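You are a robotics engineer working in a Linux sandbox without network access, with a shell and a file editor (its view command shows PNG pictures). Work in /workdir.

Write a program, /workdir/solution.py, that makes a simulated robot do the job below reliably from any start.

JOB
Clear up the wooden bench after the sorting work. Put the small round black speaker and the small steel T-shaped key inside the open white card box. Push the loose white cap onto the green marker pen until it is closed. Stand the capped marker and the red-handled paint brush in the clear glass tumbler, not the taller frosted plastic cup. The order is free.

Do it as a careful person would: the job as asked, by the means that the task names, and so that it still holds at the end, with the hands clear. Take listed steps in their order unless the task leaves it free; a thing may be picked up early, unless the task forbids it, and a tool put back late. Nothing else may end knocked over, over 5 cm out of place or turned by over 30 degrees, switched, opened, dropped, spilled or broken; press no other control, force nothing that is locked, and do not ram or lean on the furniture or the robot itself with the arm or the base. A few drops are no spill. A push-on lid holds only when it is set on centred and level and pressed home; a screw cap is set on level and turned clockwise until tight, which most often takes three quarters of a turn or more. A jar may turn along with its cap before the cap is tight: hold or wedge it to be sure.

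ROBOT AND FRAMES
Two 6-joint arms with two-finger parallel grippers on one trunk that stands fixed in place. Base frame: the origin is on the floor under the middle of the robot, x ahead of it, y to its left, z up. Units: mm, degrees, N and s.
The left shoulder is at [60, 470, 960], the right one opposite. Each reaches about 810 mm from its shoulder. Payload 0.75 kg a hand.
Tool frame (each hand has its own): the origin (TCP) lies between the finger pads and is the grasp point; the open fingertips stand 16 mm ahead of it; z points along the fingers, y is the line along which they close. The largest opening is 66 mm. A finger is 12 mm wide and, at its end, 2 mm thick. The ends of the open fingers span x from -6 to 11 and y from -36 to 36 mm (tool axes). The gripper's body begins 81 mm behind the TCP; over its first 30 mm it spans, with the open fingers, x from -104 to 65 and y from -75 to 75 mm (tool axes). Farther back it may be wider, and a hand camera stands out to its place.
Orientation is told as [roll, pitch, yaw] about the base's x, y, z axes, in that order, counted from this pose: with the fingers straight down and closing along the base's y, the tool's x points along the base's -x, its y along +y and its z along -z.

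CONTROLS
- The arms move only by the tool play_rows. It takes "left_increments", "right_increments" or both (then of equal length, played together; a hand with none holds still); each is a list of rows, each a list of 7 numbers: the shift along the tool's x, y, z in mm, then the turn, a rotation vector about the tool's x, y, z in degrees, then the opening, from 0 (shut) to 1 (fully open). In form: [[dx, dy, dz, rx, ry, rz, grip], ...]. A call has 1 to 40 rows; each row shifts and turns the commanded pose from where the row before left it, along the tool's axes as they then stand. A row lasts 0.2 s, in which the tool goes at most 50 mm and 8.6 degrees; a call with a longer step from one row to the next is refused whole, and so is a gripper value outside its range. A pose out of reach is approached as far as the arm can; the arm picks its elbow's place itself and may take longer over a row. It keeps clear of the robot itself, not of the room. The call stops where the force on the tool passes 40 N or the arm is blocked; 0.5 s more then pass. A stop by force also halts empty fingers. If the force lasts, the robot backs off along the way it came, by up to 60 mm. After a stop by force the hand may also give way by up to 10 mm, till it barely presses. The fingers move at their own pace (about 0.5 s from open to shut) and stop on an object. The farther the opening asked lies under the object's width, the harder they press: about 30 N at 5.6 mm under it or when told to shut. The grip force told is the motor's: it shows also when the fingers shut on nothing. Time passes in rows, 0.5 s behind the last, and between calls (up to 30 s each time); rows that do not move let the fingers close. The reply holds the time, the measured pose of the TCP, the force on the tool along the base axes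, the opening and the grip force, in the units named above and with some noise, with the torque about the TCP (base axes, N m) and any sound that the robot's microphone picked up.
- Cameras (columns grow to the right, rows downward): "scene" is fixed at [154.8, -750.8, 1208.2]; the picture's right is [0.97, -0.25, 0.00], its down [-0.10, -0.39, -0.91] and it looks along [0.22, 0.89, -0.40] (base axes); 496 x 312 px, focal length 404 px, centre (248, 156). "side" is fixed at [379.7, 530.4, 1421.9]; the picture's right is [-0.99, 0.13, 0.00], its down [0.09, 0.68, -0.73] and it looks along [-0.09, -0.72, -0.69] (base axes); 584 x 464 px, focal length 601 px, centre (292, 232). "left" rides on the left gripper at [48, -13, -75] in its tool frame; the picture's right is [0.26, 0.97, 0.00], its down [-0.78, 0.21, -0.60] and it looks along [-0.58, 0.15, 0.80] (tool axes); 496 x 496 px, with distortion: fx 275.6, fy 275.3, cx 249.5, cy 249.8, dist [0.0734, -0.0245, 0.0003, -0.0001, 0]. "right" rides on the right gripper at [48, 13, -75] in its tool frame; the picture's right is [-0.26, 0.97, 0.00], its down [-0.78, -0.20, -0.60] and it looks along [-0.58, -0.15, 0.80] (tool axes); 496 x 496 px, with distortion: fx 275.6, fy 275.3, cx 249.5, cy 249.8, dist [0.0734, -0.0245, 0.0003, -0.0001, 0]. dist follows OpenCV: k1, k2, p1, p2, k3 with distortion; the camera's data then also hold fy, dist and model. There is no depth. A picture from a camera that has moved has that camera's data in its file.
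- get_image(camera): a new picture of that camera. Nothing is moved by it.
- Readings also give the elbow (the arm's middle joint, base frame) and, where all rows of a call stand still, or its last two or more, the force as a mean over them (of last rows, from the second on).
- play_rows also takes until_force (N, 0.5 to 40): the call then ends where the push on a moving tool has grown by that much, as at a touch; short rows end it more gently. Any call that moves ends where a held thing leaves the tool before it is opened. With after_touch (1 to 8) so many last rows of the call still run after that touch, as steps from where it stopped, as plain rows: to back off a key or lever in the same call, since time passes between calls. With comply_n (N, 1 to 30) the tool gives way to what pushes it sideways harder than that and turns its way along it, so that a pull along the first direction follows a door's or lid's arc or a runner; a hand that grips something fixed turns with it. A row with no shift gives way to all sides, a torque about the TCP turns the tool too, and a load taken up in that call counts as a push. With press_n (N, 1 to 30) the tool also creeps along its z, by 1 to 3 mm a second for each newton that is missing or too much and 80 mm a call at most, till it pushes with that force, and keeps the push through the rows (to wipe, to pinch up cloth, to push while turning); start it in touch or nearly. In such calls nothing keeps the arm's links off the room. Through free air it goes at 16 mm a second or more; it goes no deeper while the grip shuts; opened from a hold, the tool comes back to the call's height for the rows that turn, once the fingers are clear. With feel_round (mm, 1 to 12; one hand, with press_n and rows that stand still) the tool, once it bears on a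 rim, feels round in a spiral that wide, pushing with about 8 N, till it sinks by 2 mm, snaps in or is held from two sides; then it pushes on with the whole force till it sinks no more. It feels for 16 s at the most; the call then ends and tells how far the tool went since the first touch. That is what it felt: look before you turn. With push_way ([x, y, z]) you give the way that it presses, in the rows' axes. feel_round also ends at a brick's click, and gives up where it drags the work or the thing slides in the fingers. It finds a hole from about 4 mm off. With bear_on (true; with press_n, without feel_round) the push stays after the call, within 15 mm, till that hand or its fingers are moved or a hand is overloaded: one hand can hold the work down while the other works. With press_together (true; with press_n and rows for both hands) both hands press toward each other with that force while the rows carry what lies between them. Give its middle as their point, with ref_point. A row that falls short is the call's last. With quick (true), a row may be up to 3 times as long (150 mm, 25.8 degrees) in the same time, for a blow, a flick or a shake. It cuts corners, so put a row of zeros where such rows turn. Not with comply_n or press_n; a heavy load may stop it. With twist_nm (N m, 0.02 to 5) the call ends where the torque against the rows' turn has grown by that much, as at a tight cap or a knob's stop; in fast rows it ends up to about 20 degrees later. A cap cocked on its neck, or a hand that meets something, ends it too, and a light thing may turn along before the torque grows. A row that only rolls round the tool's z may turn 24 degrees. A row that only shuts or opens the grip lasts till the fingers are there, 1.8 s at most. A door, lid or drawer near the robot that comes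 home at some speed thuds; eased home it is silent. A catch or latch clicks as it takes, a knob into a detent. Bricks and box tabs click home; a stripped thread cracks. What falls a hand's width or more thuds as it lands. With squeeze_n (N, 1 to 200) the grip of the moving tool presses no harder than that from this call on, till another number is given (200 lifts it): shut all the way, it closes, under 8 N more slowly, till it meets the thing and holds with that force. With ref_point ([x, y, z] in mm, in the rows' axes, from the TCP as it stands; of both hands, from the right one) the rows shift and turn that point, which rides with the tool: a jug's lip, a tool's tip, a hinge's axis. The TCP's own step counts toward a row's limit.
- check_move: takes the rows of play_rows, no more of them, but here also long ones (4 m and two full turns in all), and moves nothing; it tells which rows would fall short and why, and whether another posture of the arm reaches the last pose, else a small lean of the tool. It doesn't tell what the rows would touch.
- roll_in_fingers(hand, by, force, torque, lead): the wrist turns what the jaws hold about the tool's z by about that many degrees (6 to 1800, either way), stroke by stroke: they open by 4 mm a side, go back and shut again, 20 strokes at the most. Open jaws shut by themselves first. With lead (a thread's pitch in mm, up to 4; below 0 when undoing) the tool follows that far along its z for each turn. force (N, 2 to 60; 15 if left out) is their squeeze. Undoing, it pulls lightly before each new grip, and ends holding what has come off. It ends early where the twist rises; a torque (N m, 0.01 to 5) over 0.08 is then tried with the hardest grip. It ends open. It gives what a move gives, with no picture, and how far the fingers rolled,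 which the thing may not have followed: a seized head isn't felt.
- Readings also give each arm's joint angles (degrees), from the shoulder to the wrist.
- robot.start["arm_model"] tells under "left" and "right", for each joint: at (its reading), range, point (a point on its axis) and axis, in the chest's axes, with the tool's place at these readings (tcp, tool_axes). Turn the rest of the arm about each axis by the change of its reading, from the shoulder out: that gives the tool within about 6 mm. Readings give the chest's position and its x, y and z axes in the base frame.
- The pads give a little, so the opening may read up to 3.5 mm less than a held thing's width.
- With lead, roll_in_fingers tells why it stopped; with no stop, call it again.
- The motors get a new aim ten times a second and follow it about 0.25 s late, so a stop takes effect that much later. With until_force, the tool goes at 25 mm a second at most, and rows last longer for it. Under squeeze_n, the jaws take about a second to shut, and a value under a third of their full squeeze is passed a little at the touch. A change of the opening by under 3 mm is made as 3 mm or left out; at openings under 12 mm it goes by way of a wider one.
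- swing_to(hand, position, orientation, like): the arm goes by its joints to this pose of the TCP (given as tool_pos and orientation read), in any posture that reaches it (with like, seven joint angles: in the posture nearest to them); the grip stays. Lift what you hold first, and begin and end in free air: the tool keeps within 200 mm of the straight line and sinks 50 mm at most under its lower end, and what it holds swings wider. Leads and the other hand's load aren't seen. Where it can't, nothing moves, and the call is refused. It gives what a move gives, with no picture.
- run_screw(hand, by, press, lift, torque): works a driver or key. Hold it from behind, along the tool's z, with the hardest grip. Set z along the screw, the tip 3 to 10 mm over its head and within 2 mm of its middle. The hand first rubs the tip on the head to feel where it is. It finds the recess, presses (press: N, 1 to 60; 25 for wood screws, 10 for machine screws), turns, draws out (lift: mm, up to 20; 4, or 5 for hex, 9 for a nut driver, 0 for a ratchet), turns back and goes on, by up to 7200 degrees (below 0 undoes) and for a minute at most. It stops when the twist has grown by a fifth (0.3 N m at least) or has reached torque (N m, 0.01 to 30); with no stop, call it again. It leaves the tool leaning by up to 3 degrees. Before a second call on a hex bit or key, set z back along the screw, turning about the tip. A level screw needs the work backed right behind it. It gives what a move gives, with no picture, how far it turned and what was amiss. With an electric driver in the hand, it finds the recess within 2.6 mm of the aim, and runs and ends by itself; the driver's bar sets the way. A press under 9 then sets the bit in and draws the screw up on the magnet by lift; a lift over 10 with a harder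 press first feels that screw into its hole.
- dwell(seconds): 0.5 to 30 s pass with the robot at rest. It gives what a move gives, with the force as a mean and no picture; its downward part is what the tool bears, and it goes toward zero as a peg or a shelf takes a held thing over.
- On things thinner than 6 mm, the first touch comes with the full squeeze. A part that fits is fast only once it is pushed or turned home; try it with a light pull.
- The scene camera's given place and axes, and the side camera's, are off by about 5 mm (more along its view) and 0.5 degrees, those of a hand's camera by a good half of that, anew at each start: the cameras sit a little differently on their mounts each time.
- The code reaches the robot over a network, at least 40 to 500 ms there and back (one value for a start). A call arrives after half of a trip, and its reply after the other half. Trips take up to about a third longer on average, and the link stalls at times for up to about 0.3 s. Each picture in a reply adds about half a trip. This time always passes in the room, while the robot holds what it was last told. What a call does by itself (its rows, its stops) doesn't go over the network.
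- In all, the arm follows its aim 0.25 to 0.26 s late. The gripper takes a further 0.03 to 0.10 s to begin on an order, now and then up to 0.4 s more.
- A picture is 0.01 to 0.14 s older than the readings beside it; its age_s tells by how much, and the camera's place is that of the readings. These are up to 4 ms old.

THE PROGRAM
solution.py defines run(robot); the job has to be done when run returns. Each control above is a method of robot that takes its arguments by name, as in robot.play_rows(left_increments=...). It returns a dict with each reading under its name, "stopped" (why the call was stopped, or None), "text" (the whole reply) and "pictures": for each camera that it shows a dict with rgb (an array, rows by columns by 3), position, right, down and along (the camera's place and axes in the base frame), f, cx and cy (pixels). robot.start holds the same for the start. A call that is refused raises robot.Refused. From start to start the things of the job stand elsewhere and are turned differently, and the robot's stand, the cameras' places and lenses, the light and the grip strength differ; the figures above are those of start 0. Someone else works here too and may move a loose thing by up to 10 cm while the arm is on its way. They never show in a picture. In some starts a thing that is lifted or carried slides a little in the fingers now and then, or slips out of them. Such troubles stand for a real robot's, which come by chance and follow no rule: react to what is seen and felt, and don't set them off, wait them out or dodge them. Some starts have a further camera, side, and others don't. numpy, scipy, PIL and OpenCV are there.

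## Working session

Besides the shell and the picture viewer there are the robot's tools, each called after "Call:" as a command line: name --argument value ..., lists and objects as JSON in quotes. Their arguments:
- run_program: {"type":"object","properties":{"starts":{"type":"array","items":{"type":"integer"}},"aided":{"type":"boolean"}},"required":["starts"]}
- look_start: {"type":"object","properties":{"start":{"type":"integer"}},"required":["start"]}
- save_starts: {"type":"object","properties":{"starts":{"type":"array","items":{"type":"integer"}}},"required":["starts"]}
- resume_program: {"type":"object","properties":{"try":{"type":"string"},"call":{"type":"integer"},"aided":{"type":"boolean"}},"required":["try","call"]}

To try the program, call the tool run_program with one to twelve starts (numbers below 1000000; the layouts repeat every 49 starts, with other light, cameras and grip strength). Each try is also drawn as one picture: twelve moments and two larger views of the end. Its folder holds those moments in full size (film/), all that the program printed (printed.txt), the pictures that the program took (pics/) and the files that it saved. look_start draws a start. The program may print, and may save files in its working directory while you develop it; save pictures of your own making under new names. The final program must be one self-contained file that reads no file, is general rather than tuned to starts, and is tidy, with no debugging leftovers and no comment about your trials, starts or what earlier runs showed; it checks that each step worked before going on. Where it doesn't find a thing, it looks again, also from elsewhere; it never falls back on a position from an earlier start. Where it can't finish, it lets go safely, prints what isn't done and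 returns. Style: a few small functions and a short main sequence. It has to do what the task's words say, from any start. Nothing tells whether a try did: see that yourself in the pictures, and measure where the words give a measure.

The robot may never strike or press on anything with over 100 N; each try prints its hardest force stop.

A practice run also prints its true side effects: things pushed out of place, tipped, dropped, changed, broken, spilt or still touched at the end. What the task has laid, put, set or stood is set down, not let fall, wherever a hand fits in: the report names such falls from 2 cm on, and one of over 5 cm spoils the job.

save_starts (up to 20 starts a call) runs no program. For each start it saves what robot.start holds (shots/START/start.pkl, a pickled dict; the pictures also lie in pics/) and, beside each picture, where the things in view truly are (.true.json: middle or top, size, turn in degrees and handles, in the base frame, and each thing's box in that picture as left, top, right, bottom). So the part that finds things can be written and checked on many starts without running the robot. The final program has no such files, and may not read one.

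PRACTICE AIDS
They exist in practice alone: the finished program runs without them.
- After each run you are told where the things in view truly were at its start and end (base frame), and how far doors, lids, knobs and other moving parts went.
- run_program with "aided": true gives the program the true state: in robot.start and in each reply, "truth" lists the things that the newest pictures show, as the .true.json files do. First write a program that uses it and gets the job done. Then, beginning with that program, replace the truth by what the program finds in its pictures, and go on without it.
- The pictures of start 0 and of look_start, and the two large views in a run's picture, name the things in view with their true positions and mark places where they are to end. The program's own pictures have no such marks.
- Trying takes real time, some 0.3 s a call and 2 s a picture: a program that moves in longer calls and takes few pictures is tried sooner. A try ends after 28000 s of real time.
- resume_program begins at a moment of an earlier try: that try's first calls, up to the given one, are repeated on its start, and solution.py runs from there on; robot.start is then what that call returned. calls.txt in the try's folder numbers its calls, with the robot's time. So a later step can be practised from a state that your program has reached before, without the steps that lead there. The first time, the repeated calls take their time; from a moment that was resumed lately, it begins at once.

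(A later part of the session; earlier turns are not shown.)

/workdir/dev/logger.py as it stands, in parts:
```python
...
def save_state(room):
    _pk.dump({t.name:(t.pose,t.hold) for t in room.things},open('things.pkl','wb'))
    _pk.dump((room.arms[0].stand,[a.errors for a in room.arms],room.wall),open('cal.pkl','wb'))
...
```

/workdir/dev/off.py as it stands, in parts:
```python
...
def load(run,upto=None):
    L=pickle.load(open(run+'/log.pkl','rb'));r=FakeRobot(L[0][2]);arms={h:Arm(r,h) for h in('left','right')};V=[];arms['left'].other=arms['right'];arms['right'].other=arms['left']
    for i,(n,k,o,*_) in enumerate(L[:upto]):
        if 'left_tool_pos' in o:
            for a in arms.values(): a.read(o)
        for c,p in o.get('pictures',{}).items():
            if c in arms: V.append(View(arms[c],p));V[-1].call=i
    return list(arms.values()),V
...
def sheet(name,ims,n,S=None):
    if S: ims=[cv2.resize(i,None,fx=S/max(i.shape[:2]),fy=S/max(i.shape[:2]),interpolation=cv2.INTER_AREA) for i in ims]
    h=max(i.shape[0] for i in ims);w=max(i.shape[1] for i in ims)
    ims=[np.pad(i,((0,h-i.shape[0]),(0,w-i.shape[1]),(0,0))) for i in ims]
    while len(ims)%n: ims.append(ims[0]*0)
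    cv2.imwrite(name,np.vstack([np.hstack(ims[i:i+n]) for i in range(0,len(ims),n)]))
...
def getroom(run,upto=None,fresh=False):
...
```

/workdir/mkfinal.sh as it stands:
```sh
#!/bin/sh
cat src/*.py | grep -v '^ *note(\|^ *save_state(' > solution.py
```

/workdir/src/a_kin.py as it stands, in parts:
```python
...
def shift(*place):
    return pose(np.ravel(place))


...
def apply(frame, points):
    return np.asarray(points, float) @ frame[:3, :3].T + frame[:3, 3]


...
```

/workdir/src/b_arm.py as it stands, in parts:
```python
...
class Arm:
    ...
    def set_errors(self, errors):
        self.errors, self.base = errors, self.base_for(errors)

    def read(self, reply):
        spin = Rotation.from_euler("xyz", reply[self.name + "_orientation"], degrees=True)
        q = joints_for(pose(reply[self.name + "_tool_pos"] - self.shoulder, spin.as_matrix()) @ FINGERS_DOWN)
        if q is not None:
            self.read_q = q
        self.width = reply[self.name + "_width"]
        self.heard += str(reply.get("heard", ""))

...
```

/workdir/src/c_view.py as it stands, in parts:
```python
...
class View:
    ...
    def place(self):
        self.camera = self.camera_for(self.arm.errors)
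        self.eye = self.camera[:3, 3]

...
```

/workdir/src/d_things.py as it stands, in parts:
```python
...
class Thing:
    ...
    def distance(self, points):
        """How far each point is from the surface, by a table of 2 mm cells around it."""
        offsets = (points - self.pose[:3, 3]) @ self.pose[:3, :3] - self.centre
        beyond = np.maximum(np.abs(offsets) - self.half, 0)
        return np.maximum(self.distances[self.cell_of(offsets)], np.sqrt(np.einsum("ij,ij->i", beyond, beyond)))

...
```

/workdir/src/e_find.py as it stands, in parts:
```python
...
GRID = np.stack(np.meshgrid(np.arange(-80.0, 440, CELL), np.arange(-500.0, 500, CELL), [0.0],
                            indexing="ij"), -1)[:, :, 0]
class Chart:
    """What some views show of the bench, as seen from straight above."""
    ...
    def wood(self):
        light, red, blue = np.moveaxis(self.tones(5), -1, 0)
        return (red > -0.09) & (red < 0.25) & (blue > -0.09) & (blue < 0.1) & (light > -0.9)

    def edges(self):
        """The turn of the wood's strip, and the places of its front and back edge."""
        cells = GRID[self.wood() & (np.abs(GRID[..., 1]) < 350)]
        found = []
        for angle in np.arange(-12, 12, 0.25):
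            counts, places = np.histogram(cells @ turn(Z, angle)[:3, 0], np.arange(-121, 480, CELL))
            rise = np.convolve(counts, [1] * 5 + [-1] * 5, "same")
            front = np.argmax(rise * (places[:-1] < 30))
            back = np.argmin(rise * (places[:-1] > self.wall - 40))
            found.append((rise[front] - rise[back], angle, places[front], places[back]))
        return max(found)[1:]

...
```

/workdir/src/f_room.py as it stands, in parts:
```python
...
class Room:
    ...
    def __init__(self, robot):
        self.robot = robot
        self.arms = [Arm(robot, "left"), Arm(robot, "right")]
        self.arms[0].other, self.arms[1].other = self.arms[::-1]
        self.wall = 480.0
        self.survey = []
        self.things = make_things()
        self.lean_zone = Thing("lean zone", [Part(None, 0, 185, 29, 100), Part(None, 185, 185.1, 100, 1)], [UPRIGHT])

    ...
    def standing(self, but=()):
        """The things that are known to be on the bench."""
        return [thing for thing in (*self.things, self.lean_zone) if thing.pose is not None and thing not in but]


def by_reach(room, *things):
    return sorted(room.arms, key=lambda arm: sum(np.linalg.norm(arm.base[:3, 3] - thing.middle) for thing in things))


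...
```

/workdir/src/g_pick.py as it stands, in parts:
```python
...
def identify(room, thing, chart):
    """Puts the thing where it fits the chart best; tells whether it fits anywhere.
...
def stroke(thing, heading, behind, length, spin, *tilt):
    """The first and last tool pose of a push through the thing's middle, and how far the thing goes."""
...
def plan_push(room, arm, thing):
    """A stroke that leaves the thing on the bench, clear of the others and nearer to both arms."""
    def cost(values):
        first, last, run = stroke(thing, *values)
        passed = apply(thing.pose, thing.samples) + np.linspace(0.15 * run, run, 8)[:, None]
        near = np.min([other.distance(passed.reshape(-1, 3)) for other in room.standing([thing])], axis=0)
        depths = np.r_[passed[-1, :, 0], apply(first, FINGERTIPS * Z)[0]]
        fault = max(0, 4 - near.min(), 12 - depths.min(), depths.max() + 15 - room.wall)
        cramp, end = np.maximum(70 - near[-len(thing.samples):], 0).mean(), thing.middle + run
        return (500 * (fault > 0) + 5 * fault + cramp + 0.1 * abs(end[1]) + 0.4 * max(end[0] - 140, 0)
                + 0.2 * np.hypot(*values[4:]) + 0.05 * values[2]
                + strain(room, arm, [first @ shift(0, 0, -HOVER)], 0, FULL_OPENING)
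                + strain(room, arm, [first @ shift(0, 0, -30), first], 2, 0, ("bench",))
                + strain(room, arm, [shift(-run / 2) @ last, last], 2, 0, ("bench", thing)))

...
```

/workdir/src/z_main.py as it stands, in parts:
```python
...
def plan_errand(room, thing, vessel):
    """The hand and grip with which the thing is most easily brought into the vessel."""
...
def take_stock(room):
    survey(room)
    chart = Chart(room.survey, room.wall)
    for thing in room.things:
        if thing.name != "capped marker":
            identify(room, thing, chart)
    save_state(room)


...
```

View /workdir/v/p.png

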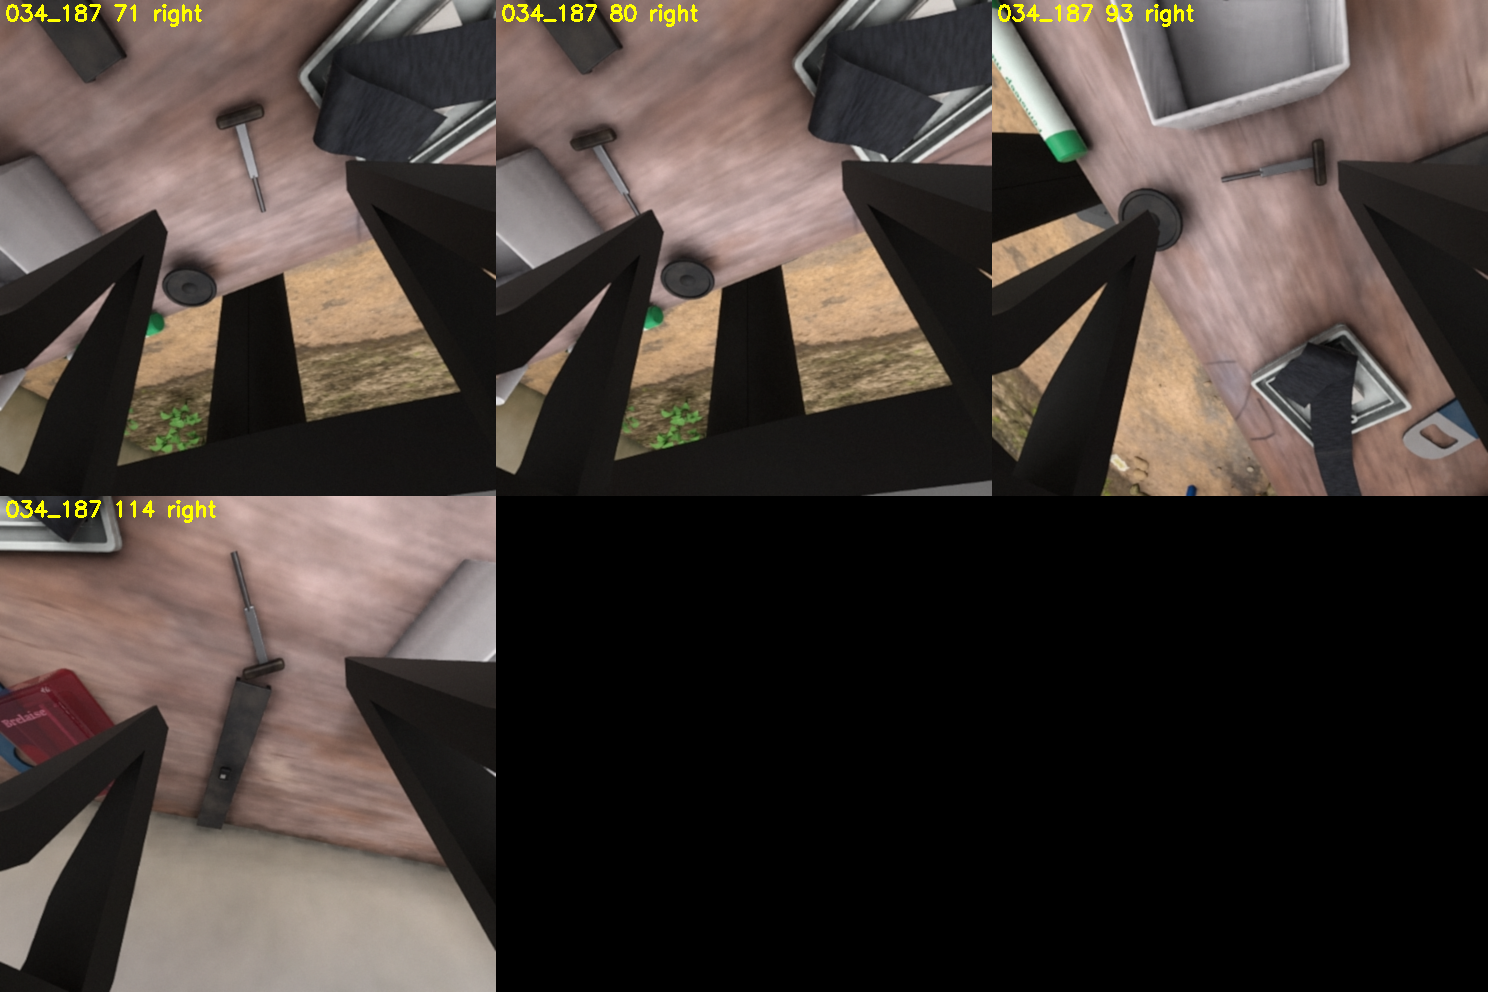

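```bash
cd /workdir; cat dev/off.py; ls dev/t_push*; cat dev/t_push.py; cat dev/t_push2.py; cat dev/t_map.py
```

```text
import re,sys,pickle,time,glob;sys.path.insert(0,"/workdir")
exec(''.join(open(f).read() for f in sorted(glob.glob('src/*.py'))))
np.set_printoptions(linewidth=200,suppress=True,precision=2)
class FakeRobot:
    def __init__(s,start): s.start=start
def load(run,upto=None):
    L=pickle.load(open(run+'/log.pkl','rb'));r=FakeRobot(L[0][2]);arms={h:Arm(r,h) for h in('left','right')};V=[];arms['left'].other=arms['right'];arms['right'].other=arms['left']
    for i,(n,k,o,*_) in enumerate(L[:upto]):
        if 'left_tool_pos' in o:
            for a in arms.values(): a.read(o)
        for c,p in o.get('pictures',{}).items():
            if c in arms: V.append(View(arms[c],p));V[-1].call=i
    return list(arms.values()),V
def ortho(v,F,w,h,k,gam=1,step=10):
    u,t=np.meshgrid(np.arange(w[0],w[1],1/k),np.arange(h[0],h[1],1/k))
    px=v.project(apply(F,np.stack([u,t,0*u],-1))).astype('f4')
    im=cv2.remap(v.rgb,px[...,0],px[...,1],cv2.INTER_CUBIC)[:,:,::-1];im=(255*(im/255)**gam).astype('u1').copy();o=im.copy()
    for x in range(-300,300,step):
        cv2.line(o,(int((x-w[0])*k),0),(int((x-w[0])*k),2000),(0,255,255) if x%50==0 else (255,255,0),1)
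        cv2.line(o,(0,int((x-h[0])*k)),(2000,int((x-h[0])*k)),(0,255,255) if x%50==0 else (255,255,0),1)
    im=cv2.addWeighted(im,.75,o,.25,0)
    for x in range(-300,300,2*step):
        cv2.putText(im,str(x),(int((x-w[0])*k),10),0,.35,(0,0,255),1);cv2.putText(im,str(x),(0,int((x-h[0])*k)),0,.35,(0,0,255),1)
    return im
def sheet(name,ims,n,S=None):
    if S: ims=[cv2.resize(i,None,fx=S/max(i.shape[:2]),fy=S/max(i.shape[:2]),interpolation=cv2.INTER_AREA) for i in ims]
    h=max(i.shape[0] for i in ims);w=max(i.shape[1] for i in ims)
    ims=[np.pad(i,((0,h-i.shape[0]),(0,w-i.shape[1]),(0,0))) for i in ims]
    while len(ims)%n: ims.append(ims[0]*0)
    cv2.imwrite(name,np.vstack([np.hstack(ims[i:i+n]) for i in range(0,len(ims),n)]))
import os
def getroom(run,upto=None,fresh=False):
    arms,V=load(run,upto);room=Room(arms[0].robot);room.arms=arms;room.survey=V[2:]
    f=run+'/cal.pkl'
    if os.path.exists(f) and not fresh:
        st,er,room.wall=pickle.load(open(f,'rb'))
        for a,e in zip(arms,er): a.stand=st;a.set_errors(e)
        for v in V: v.place()
    else:
        measure_bench(room);pickle.dump((arms[0].stand,[a.errors for a in arms],room.wall),open(f,'wb'))
    return room
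def draw(v,items,box=None,k=2.5,gam=.7):
    im=cv2.resize((255*(v.rgb[:,:,::-1]/255)**gam).astype('u1'),None,fx=k,fy=k,interpolation=cv2.INTER_CUBIC);P=[]
    for th,at,c in items:
        for ink,p,n in outline(th,at,v):
            px=v.project(p);P.append(px)
            for x,s in zip(px,v.shows(p)): cv2.circle(im,tuple(np.rint((x+.5)*k-.5).astype(int)),1,c if s else (255,0,0),-1)
    P=np.clip(np.vstack(P),0,495);c=(P.min(0)+P.max(0))/2;h=box or max(np.ptp(P,axis=0).max()/2+15,40)
    c=np.clip(c,h,496-h) if h<248 else np.array([248,248]);a=(np.maximum(c-h,0)*k).astype(int);b=((c+h)*k).astype(int)
    return im[a[1]:b[1],a[0]:b[0]]
dev/t_push.py
dev/t_push2.py
import sys,os
os.environ['LIB']='1';A=sys.argv[1:];exec(open('dev/t_mc.py').read())
VES=dict(key='box',speaker='box',brush='tumbler')
def feasible(room,th):
    try:
        if th.name in VES: plan_errand(room,th,room[VES[th.name]])
        else:
            ca,ma=by_reach(room,room['tumbler'])
            try: plan_grip(room,ma,th)
            except Trouble: plan_grip(room,ca,th,offset=HANDS_APART)
        return True
    except Trouble: return False
for a in A:
    seed,n=a.split(':');s,room,mv=disturbed(int(seed));th=room[n];t0=time.time()
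    for k in ('key','speaker','cap','marker'):
        if k==n or (n,k)==('marker','cap'): break
        room[k].pose=None
    if n=='brush': marker_in(room)
    o=a+' at %s'%th.middle.round()
    for _ in range(3):
        if feasible(room,th): o+=' OK';break
        for arm in by_reach(room,th):
            try: v=plan_push(room,arm,th)
            except Trouble: o+=' nopush';continue
            th.pose=shift(stroke(th,*v)[2])@th.pose;o+=' push %s %s'%(arm.name,out[-1]);break
    print(o,round(time.time()-t0),flush=True)
import sys,os
B=sys.argv[1:];sys.argv=sys.argv[:1];exec(open('dev/t_push.py').read())
for seed in range(int(B[0]),int(B[1])):
    s,room,mv=disturbed(seed);t0=time.time()
    for n in('key','speaker','marker','brush'):
        th=room[n]
        near=min((cdist(flat(th),flat(room[k])).min(),k) for k in('box','tumbler','cup'))
        if near[0]<30 and (mv is th or mv.name==near[1]): break
    else: continue
    for k in ('key','speaker','cap','marker'):
        if k==n or (n,k)==('marker','cap'): break
        room[k].pose=None
    if n=='brush': marker_in(room)
    o='%d:%s near %s %.0f at %s'%(seed,n,near[1],near[0],th.middle[:2].round())
    for _ in range(4):
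        if feasible(room,th): o+=' OK';break
        for arm in by_reach(room,th):
            try: v=plan_push(room,arm,th)
            except Trouble: o+=' nopush';continue
            th.pose=shift(stroke(th,*v)[2])@th.pose;o+=' push %s %s'%(arm.name[0],v[[0,2]].round());break
    print(o,round(time.time()-t0),flush=True)
import sys,os
os.environ['LIB']='1';A=sys.argv[1:];exec(open('dev/t_mc.py').read())
ims=[]
for a in A:
    s,room,mv=disturbed(int(a));im=np.full((420,800,3),255,'u1')
    px=lambda p:(int(400-p[1]),int(330-p[0]))
    cv2.rectangle(im,px((0,390)),px((306,-390)),(0,0,0),1)
    for t in room.standing():
        for p in flat(t): cv2.circle(im,px(p),1,(255,0,0) if t is mv else (0,0,0),-1)
        cv2.putText(im,t.name,px(t.middle),0,.4,(0,0,255),1)
    cv2.putText(im,a+' '+str([b.base[:3,3].round() for b in room.arms]),(5,400),0,.5,(0,0,0),1);ims.append(im)
sheet('v/p.png',ims,2)
```

```bash
cd /workdir; export OMP_NUM_THREADS=1; cat > dev/t_clut.py <<'E'
exec(open('dev/off.py').read())
def note(*w): pass
ims=[]
for r in sys.argv[1:]:
    room=getroom('runs/'+r.replace('_','_start'),68);w=Chart(room.survey,room.wall).wood()
    m=ndimage.binary_opening(~w,np.ones((3,3)))
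    ims.append(cv2.resize(np.dstack([w*255,(~m)*255,(~m)*255]).astype('u1')[::-1,::-1],None,fx=1.4,fy=1.4,interpolation=0))
sheet('v/p.png',ims,2)
E
python3 dev/t_clut.py 034_187 034_178 034_179 034_180 034_181 034_182
```

```text
(no output)
```

View /workdir/v/p.png

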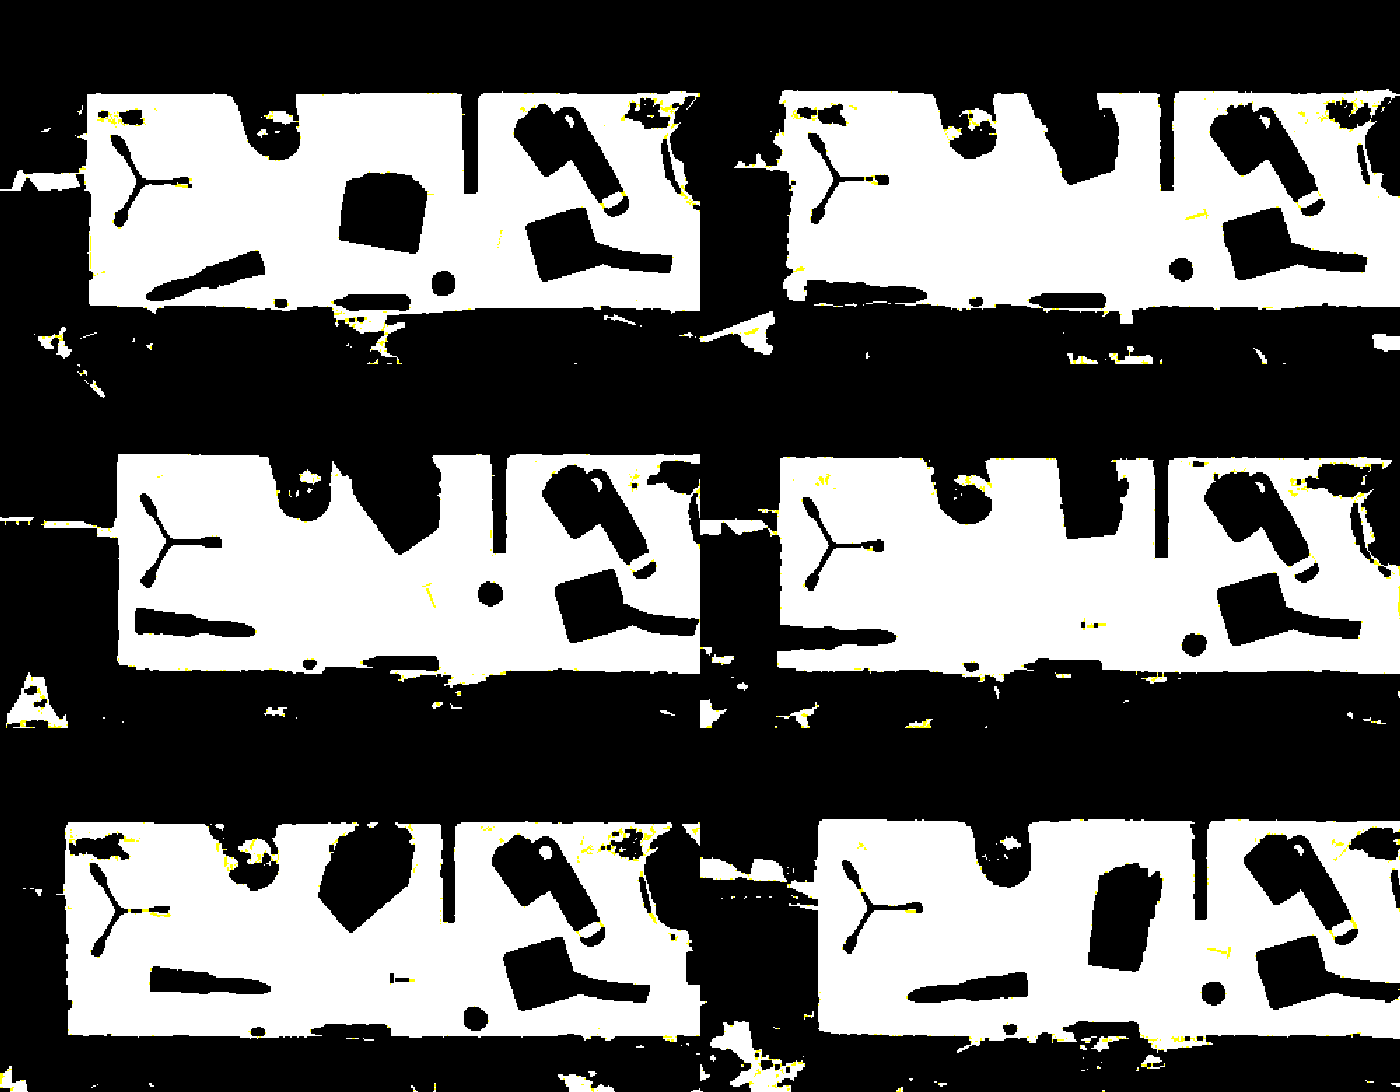

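```bash
cd /workdir; export OMP_NUM_THREADS=1; mkdir -p old/c8 && cp -r src old/c8/ && python3 - <<'E'
def sub(f,a,b):
    s=open(f).read(); assert s.count(a)==1,(f,a); open(f,'w').write(s.replace(a,b))
sub('src/e_find.py','''    def edges(self):
''','''    def clutter(self, things):
        """The cells that show neither wood nor one of these things, as a search tree."""
        cells = GRID[ndimage.binary_opening(~self.wood(), np.ones((3, 3))) & (GRID[..., 0] > 20)]
        for thing in things:
            cells = cells[thing.distance(cells) > 20]
        return cKDTree(cells[:, :2])

    def edges(self):
''')
sub('src/f_room.py','''        self.survey = []
''','''        self.survey, self.clutter = [], None
''')
sub('src/z_main.py','''    save_state(room)
''','''    room.clutter = chart.clutter(room.standing())
    save_state(room)
''')
sub('src/g_pick.py','''        cramp, end = np.maximum(70 - near[-len(thing.samples):], 0).mean(), thing.middle + run
        return (500 * (fault > 0) + 5 * fault + cramp + 0.1 * abs(end[1]) + 0.4 * max(end[0] - 140, 0)
                + 0.2 * np.hypot(*values[4:]) + 0.05 * values[2]
''','''        cramp, end = np.maximum(70 - near[-len(thing.samples):], 0).mean(), thing.middle + run
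        graze = max(20 - room.clutter.query(passed[1::3, :, :2], distance_upper_bound=20)[0].min(), 0)
        return (500 * (fault > 0) + 5 * fault + cramp + 0.1 * abs(end[1]) + 0.4 * max(end[0] - 140, 0)
                + 0.1 * graze ** 2 + 0.2 * np.hypot(*values[4:]) + 0.05 * values[2]
''')
E
cat > dev/t_clut2.py <<'E'
exec(open('dev/off.py').read())
def note(*w):
    if 'push' in w[0] or w[0]=='id': print(*w)
run='runs/034_start187'
room=getroom(run,68)
for n,(p,h) in pickle.load(open(run+'/things.pkl','rb')).items(): room[n].pose=p
ch=Chart(room.survey,room.wall);room.clutter=ch.clutter(room.standing());key=room['key']
arms,V=load(run,91)
for a,b in zip(arms,room.arms): a.stand=b.stand;a.set_errors(b.errors)
for v in V: v.place()
identify(room,key,Chart([v for v in V if v.call>=80],room.wall));start=key.pose
im=np.full((420,900,3),255,'u1');px=lambda p:(int(450-p[1]),int(350-p[0]))
for p in room.clutter.data: cv2.circle(im,px(p),1,(150,150,150),-1)
for t in room.standing():
    for p in apply(t.pose,t.points): cv2.circle(im,px(p),0,(0,0,0),-1)
for i in range(4):
    key.pose=start;t0=time.time();v=plan_push(room,by_reach(room,key)[0],key);key.pose=shift(stroke(key,*v)[2])@start
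    for p in apply(key.pose,key.points): cv2.circle(im,px(p),0,(0,0,255),-1)
    try: plan_errand(room,key,room['box']);print('ok',round(time.time()-t0))
    except Trouble as e: print(e)
cv2.imwrite('v/p.png',im)
E
python3 dev/t_clut2.py
```

```text
id key [0.22]
push the key clear [272.  13.  85. 256.  22.   4.] 32.4
ok 15
push the key clear [272.  11.  72. 348.  22.   2.] 32.4
ok 14
push the key clear [272.  12.  75.  78.  18.  -2.] 31.4
ok 16
push the key clear [273.  13.  74.  78.  19.  -4.] 31.7
ok 15
```

View /workdir/v/p.png

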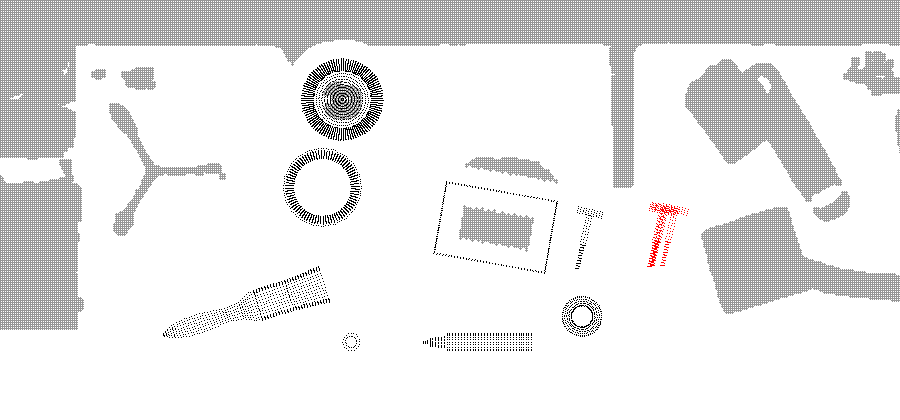

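```bash
cd /workdir; export OMP_NUM_THREADS=1; ./mkfinal.sh; python3 dev/unused.py; python3 -c "import ast;ast.parse(open('solution.py').read())"; grep -n 'note(\|save_state\|open(\|pickle\|truth\|print(' solution.py; awk 'length>118' solution.py | wc -l; wc -l solution.py; head -12 solution.py; grep -n '#' solution.py | grep -v -- '-----'; tail -c 300 solution.py; md5sum solution.py
```

```text
once ['__getitem__']
undefined set()
[(22, 'plan_put'), (24, 'fit'), (24, 'outline'), (25, 'put_cap_on'), (27, 'route'), (28, 'adjust')]
1713:            print("Trouble:", trouble)
1738:            print("Not done:", part)
0
1738 solution.py
import contextlib
import itertools

import cv2
import numpy as np
from scipy import ndimage, optimize, sparse
from scipy.spatial import cKDTree
from scipy.spatial.distance import cdist
from scipy.spatial.transform import Rotation

X, Y, Z = np.eye(3)
UPRIGHT = np.eye(4)
82:WELL_BENT = 50  # with a straighter elbow, the joints' friction reads as a large force
121:FINGER_BALLS = np.array([[x * (half - thick / 2), y * thick / 2, z, thick / 2]  # x, y, z, radius; shut
316:TONE_AXES = np.float32([[1 / 3, 1 / 3, 1 / 3], [1, -1, 0], [0, -1, 1]]).T  # light, red, blue
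1167:HOVER, PLAY = 75, 24  # how far back a hand waits, and how much wider than the thing it opens
1168:GRIPS = {  # best and farthest place along the thing's z, most sideways lean, its z in the hand if it lies
1411:STIFFNESS = np.array([150, 250, 280, 60, 150, 1e4])  # of the joints, N m / rad

            "marker in the tumbler": capped and persist(room, stow, "capped marker", "tumbler"),
            "brush in the tumbler": ready and persist(room, stow, "brush", "tumbler")}
    persist(room, park_both)
    for part in done:
        if not done[part]:
            print("Not done:", part)
2dbf2490b2f1351cad11713902c55f32  solution.py
```

```bash
cd /workdir; python3 - <<'E'
f='src/a_kin.py';s=open(f).read()
doc='''"""Clears the bench: key and speaker into the box, cap onto the marker, marker and brush into the tumbler.

The hand cameras survey the bench, which also calibrates the arms. The things are found by fitting their
shapes to the pictures. Each step is checked by sight, grip width or sound, and tried again if it failed.
"""
'''
if not s.startswith('"""'): open(f,'w').write(doc+s)
E
./mkfinal.sh; python3 -c "import ast;ast.parse(open('solution.py').read())"; python3 dev/unused.py; md5sum solution.py; cp solution.py old/c8/final_a.py
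```

```text
once ['__getitem__']
undefined set()
[(22, 'plan_put'), (24, 'fit'), (24, 'outline'), (25, 'put_cap_on'), (27, 'route'), (28, 'adjust')]
ca4c2af27a963b4334c3f99ea1a2e978  solution.py
```

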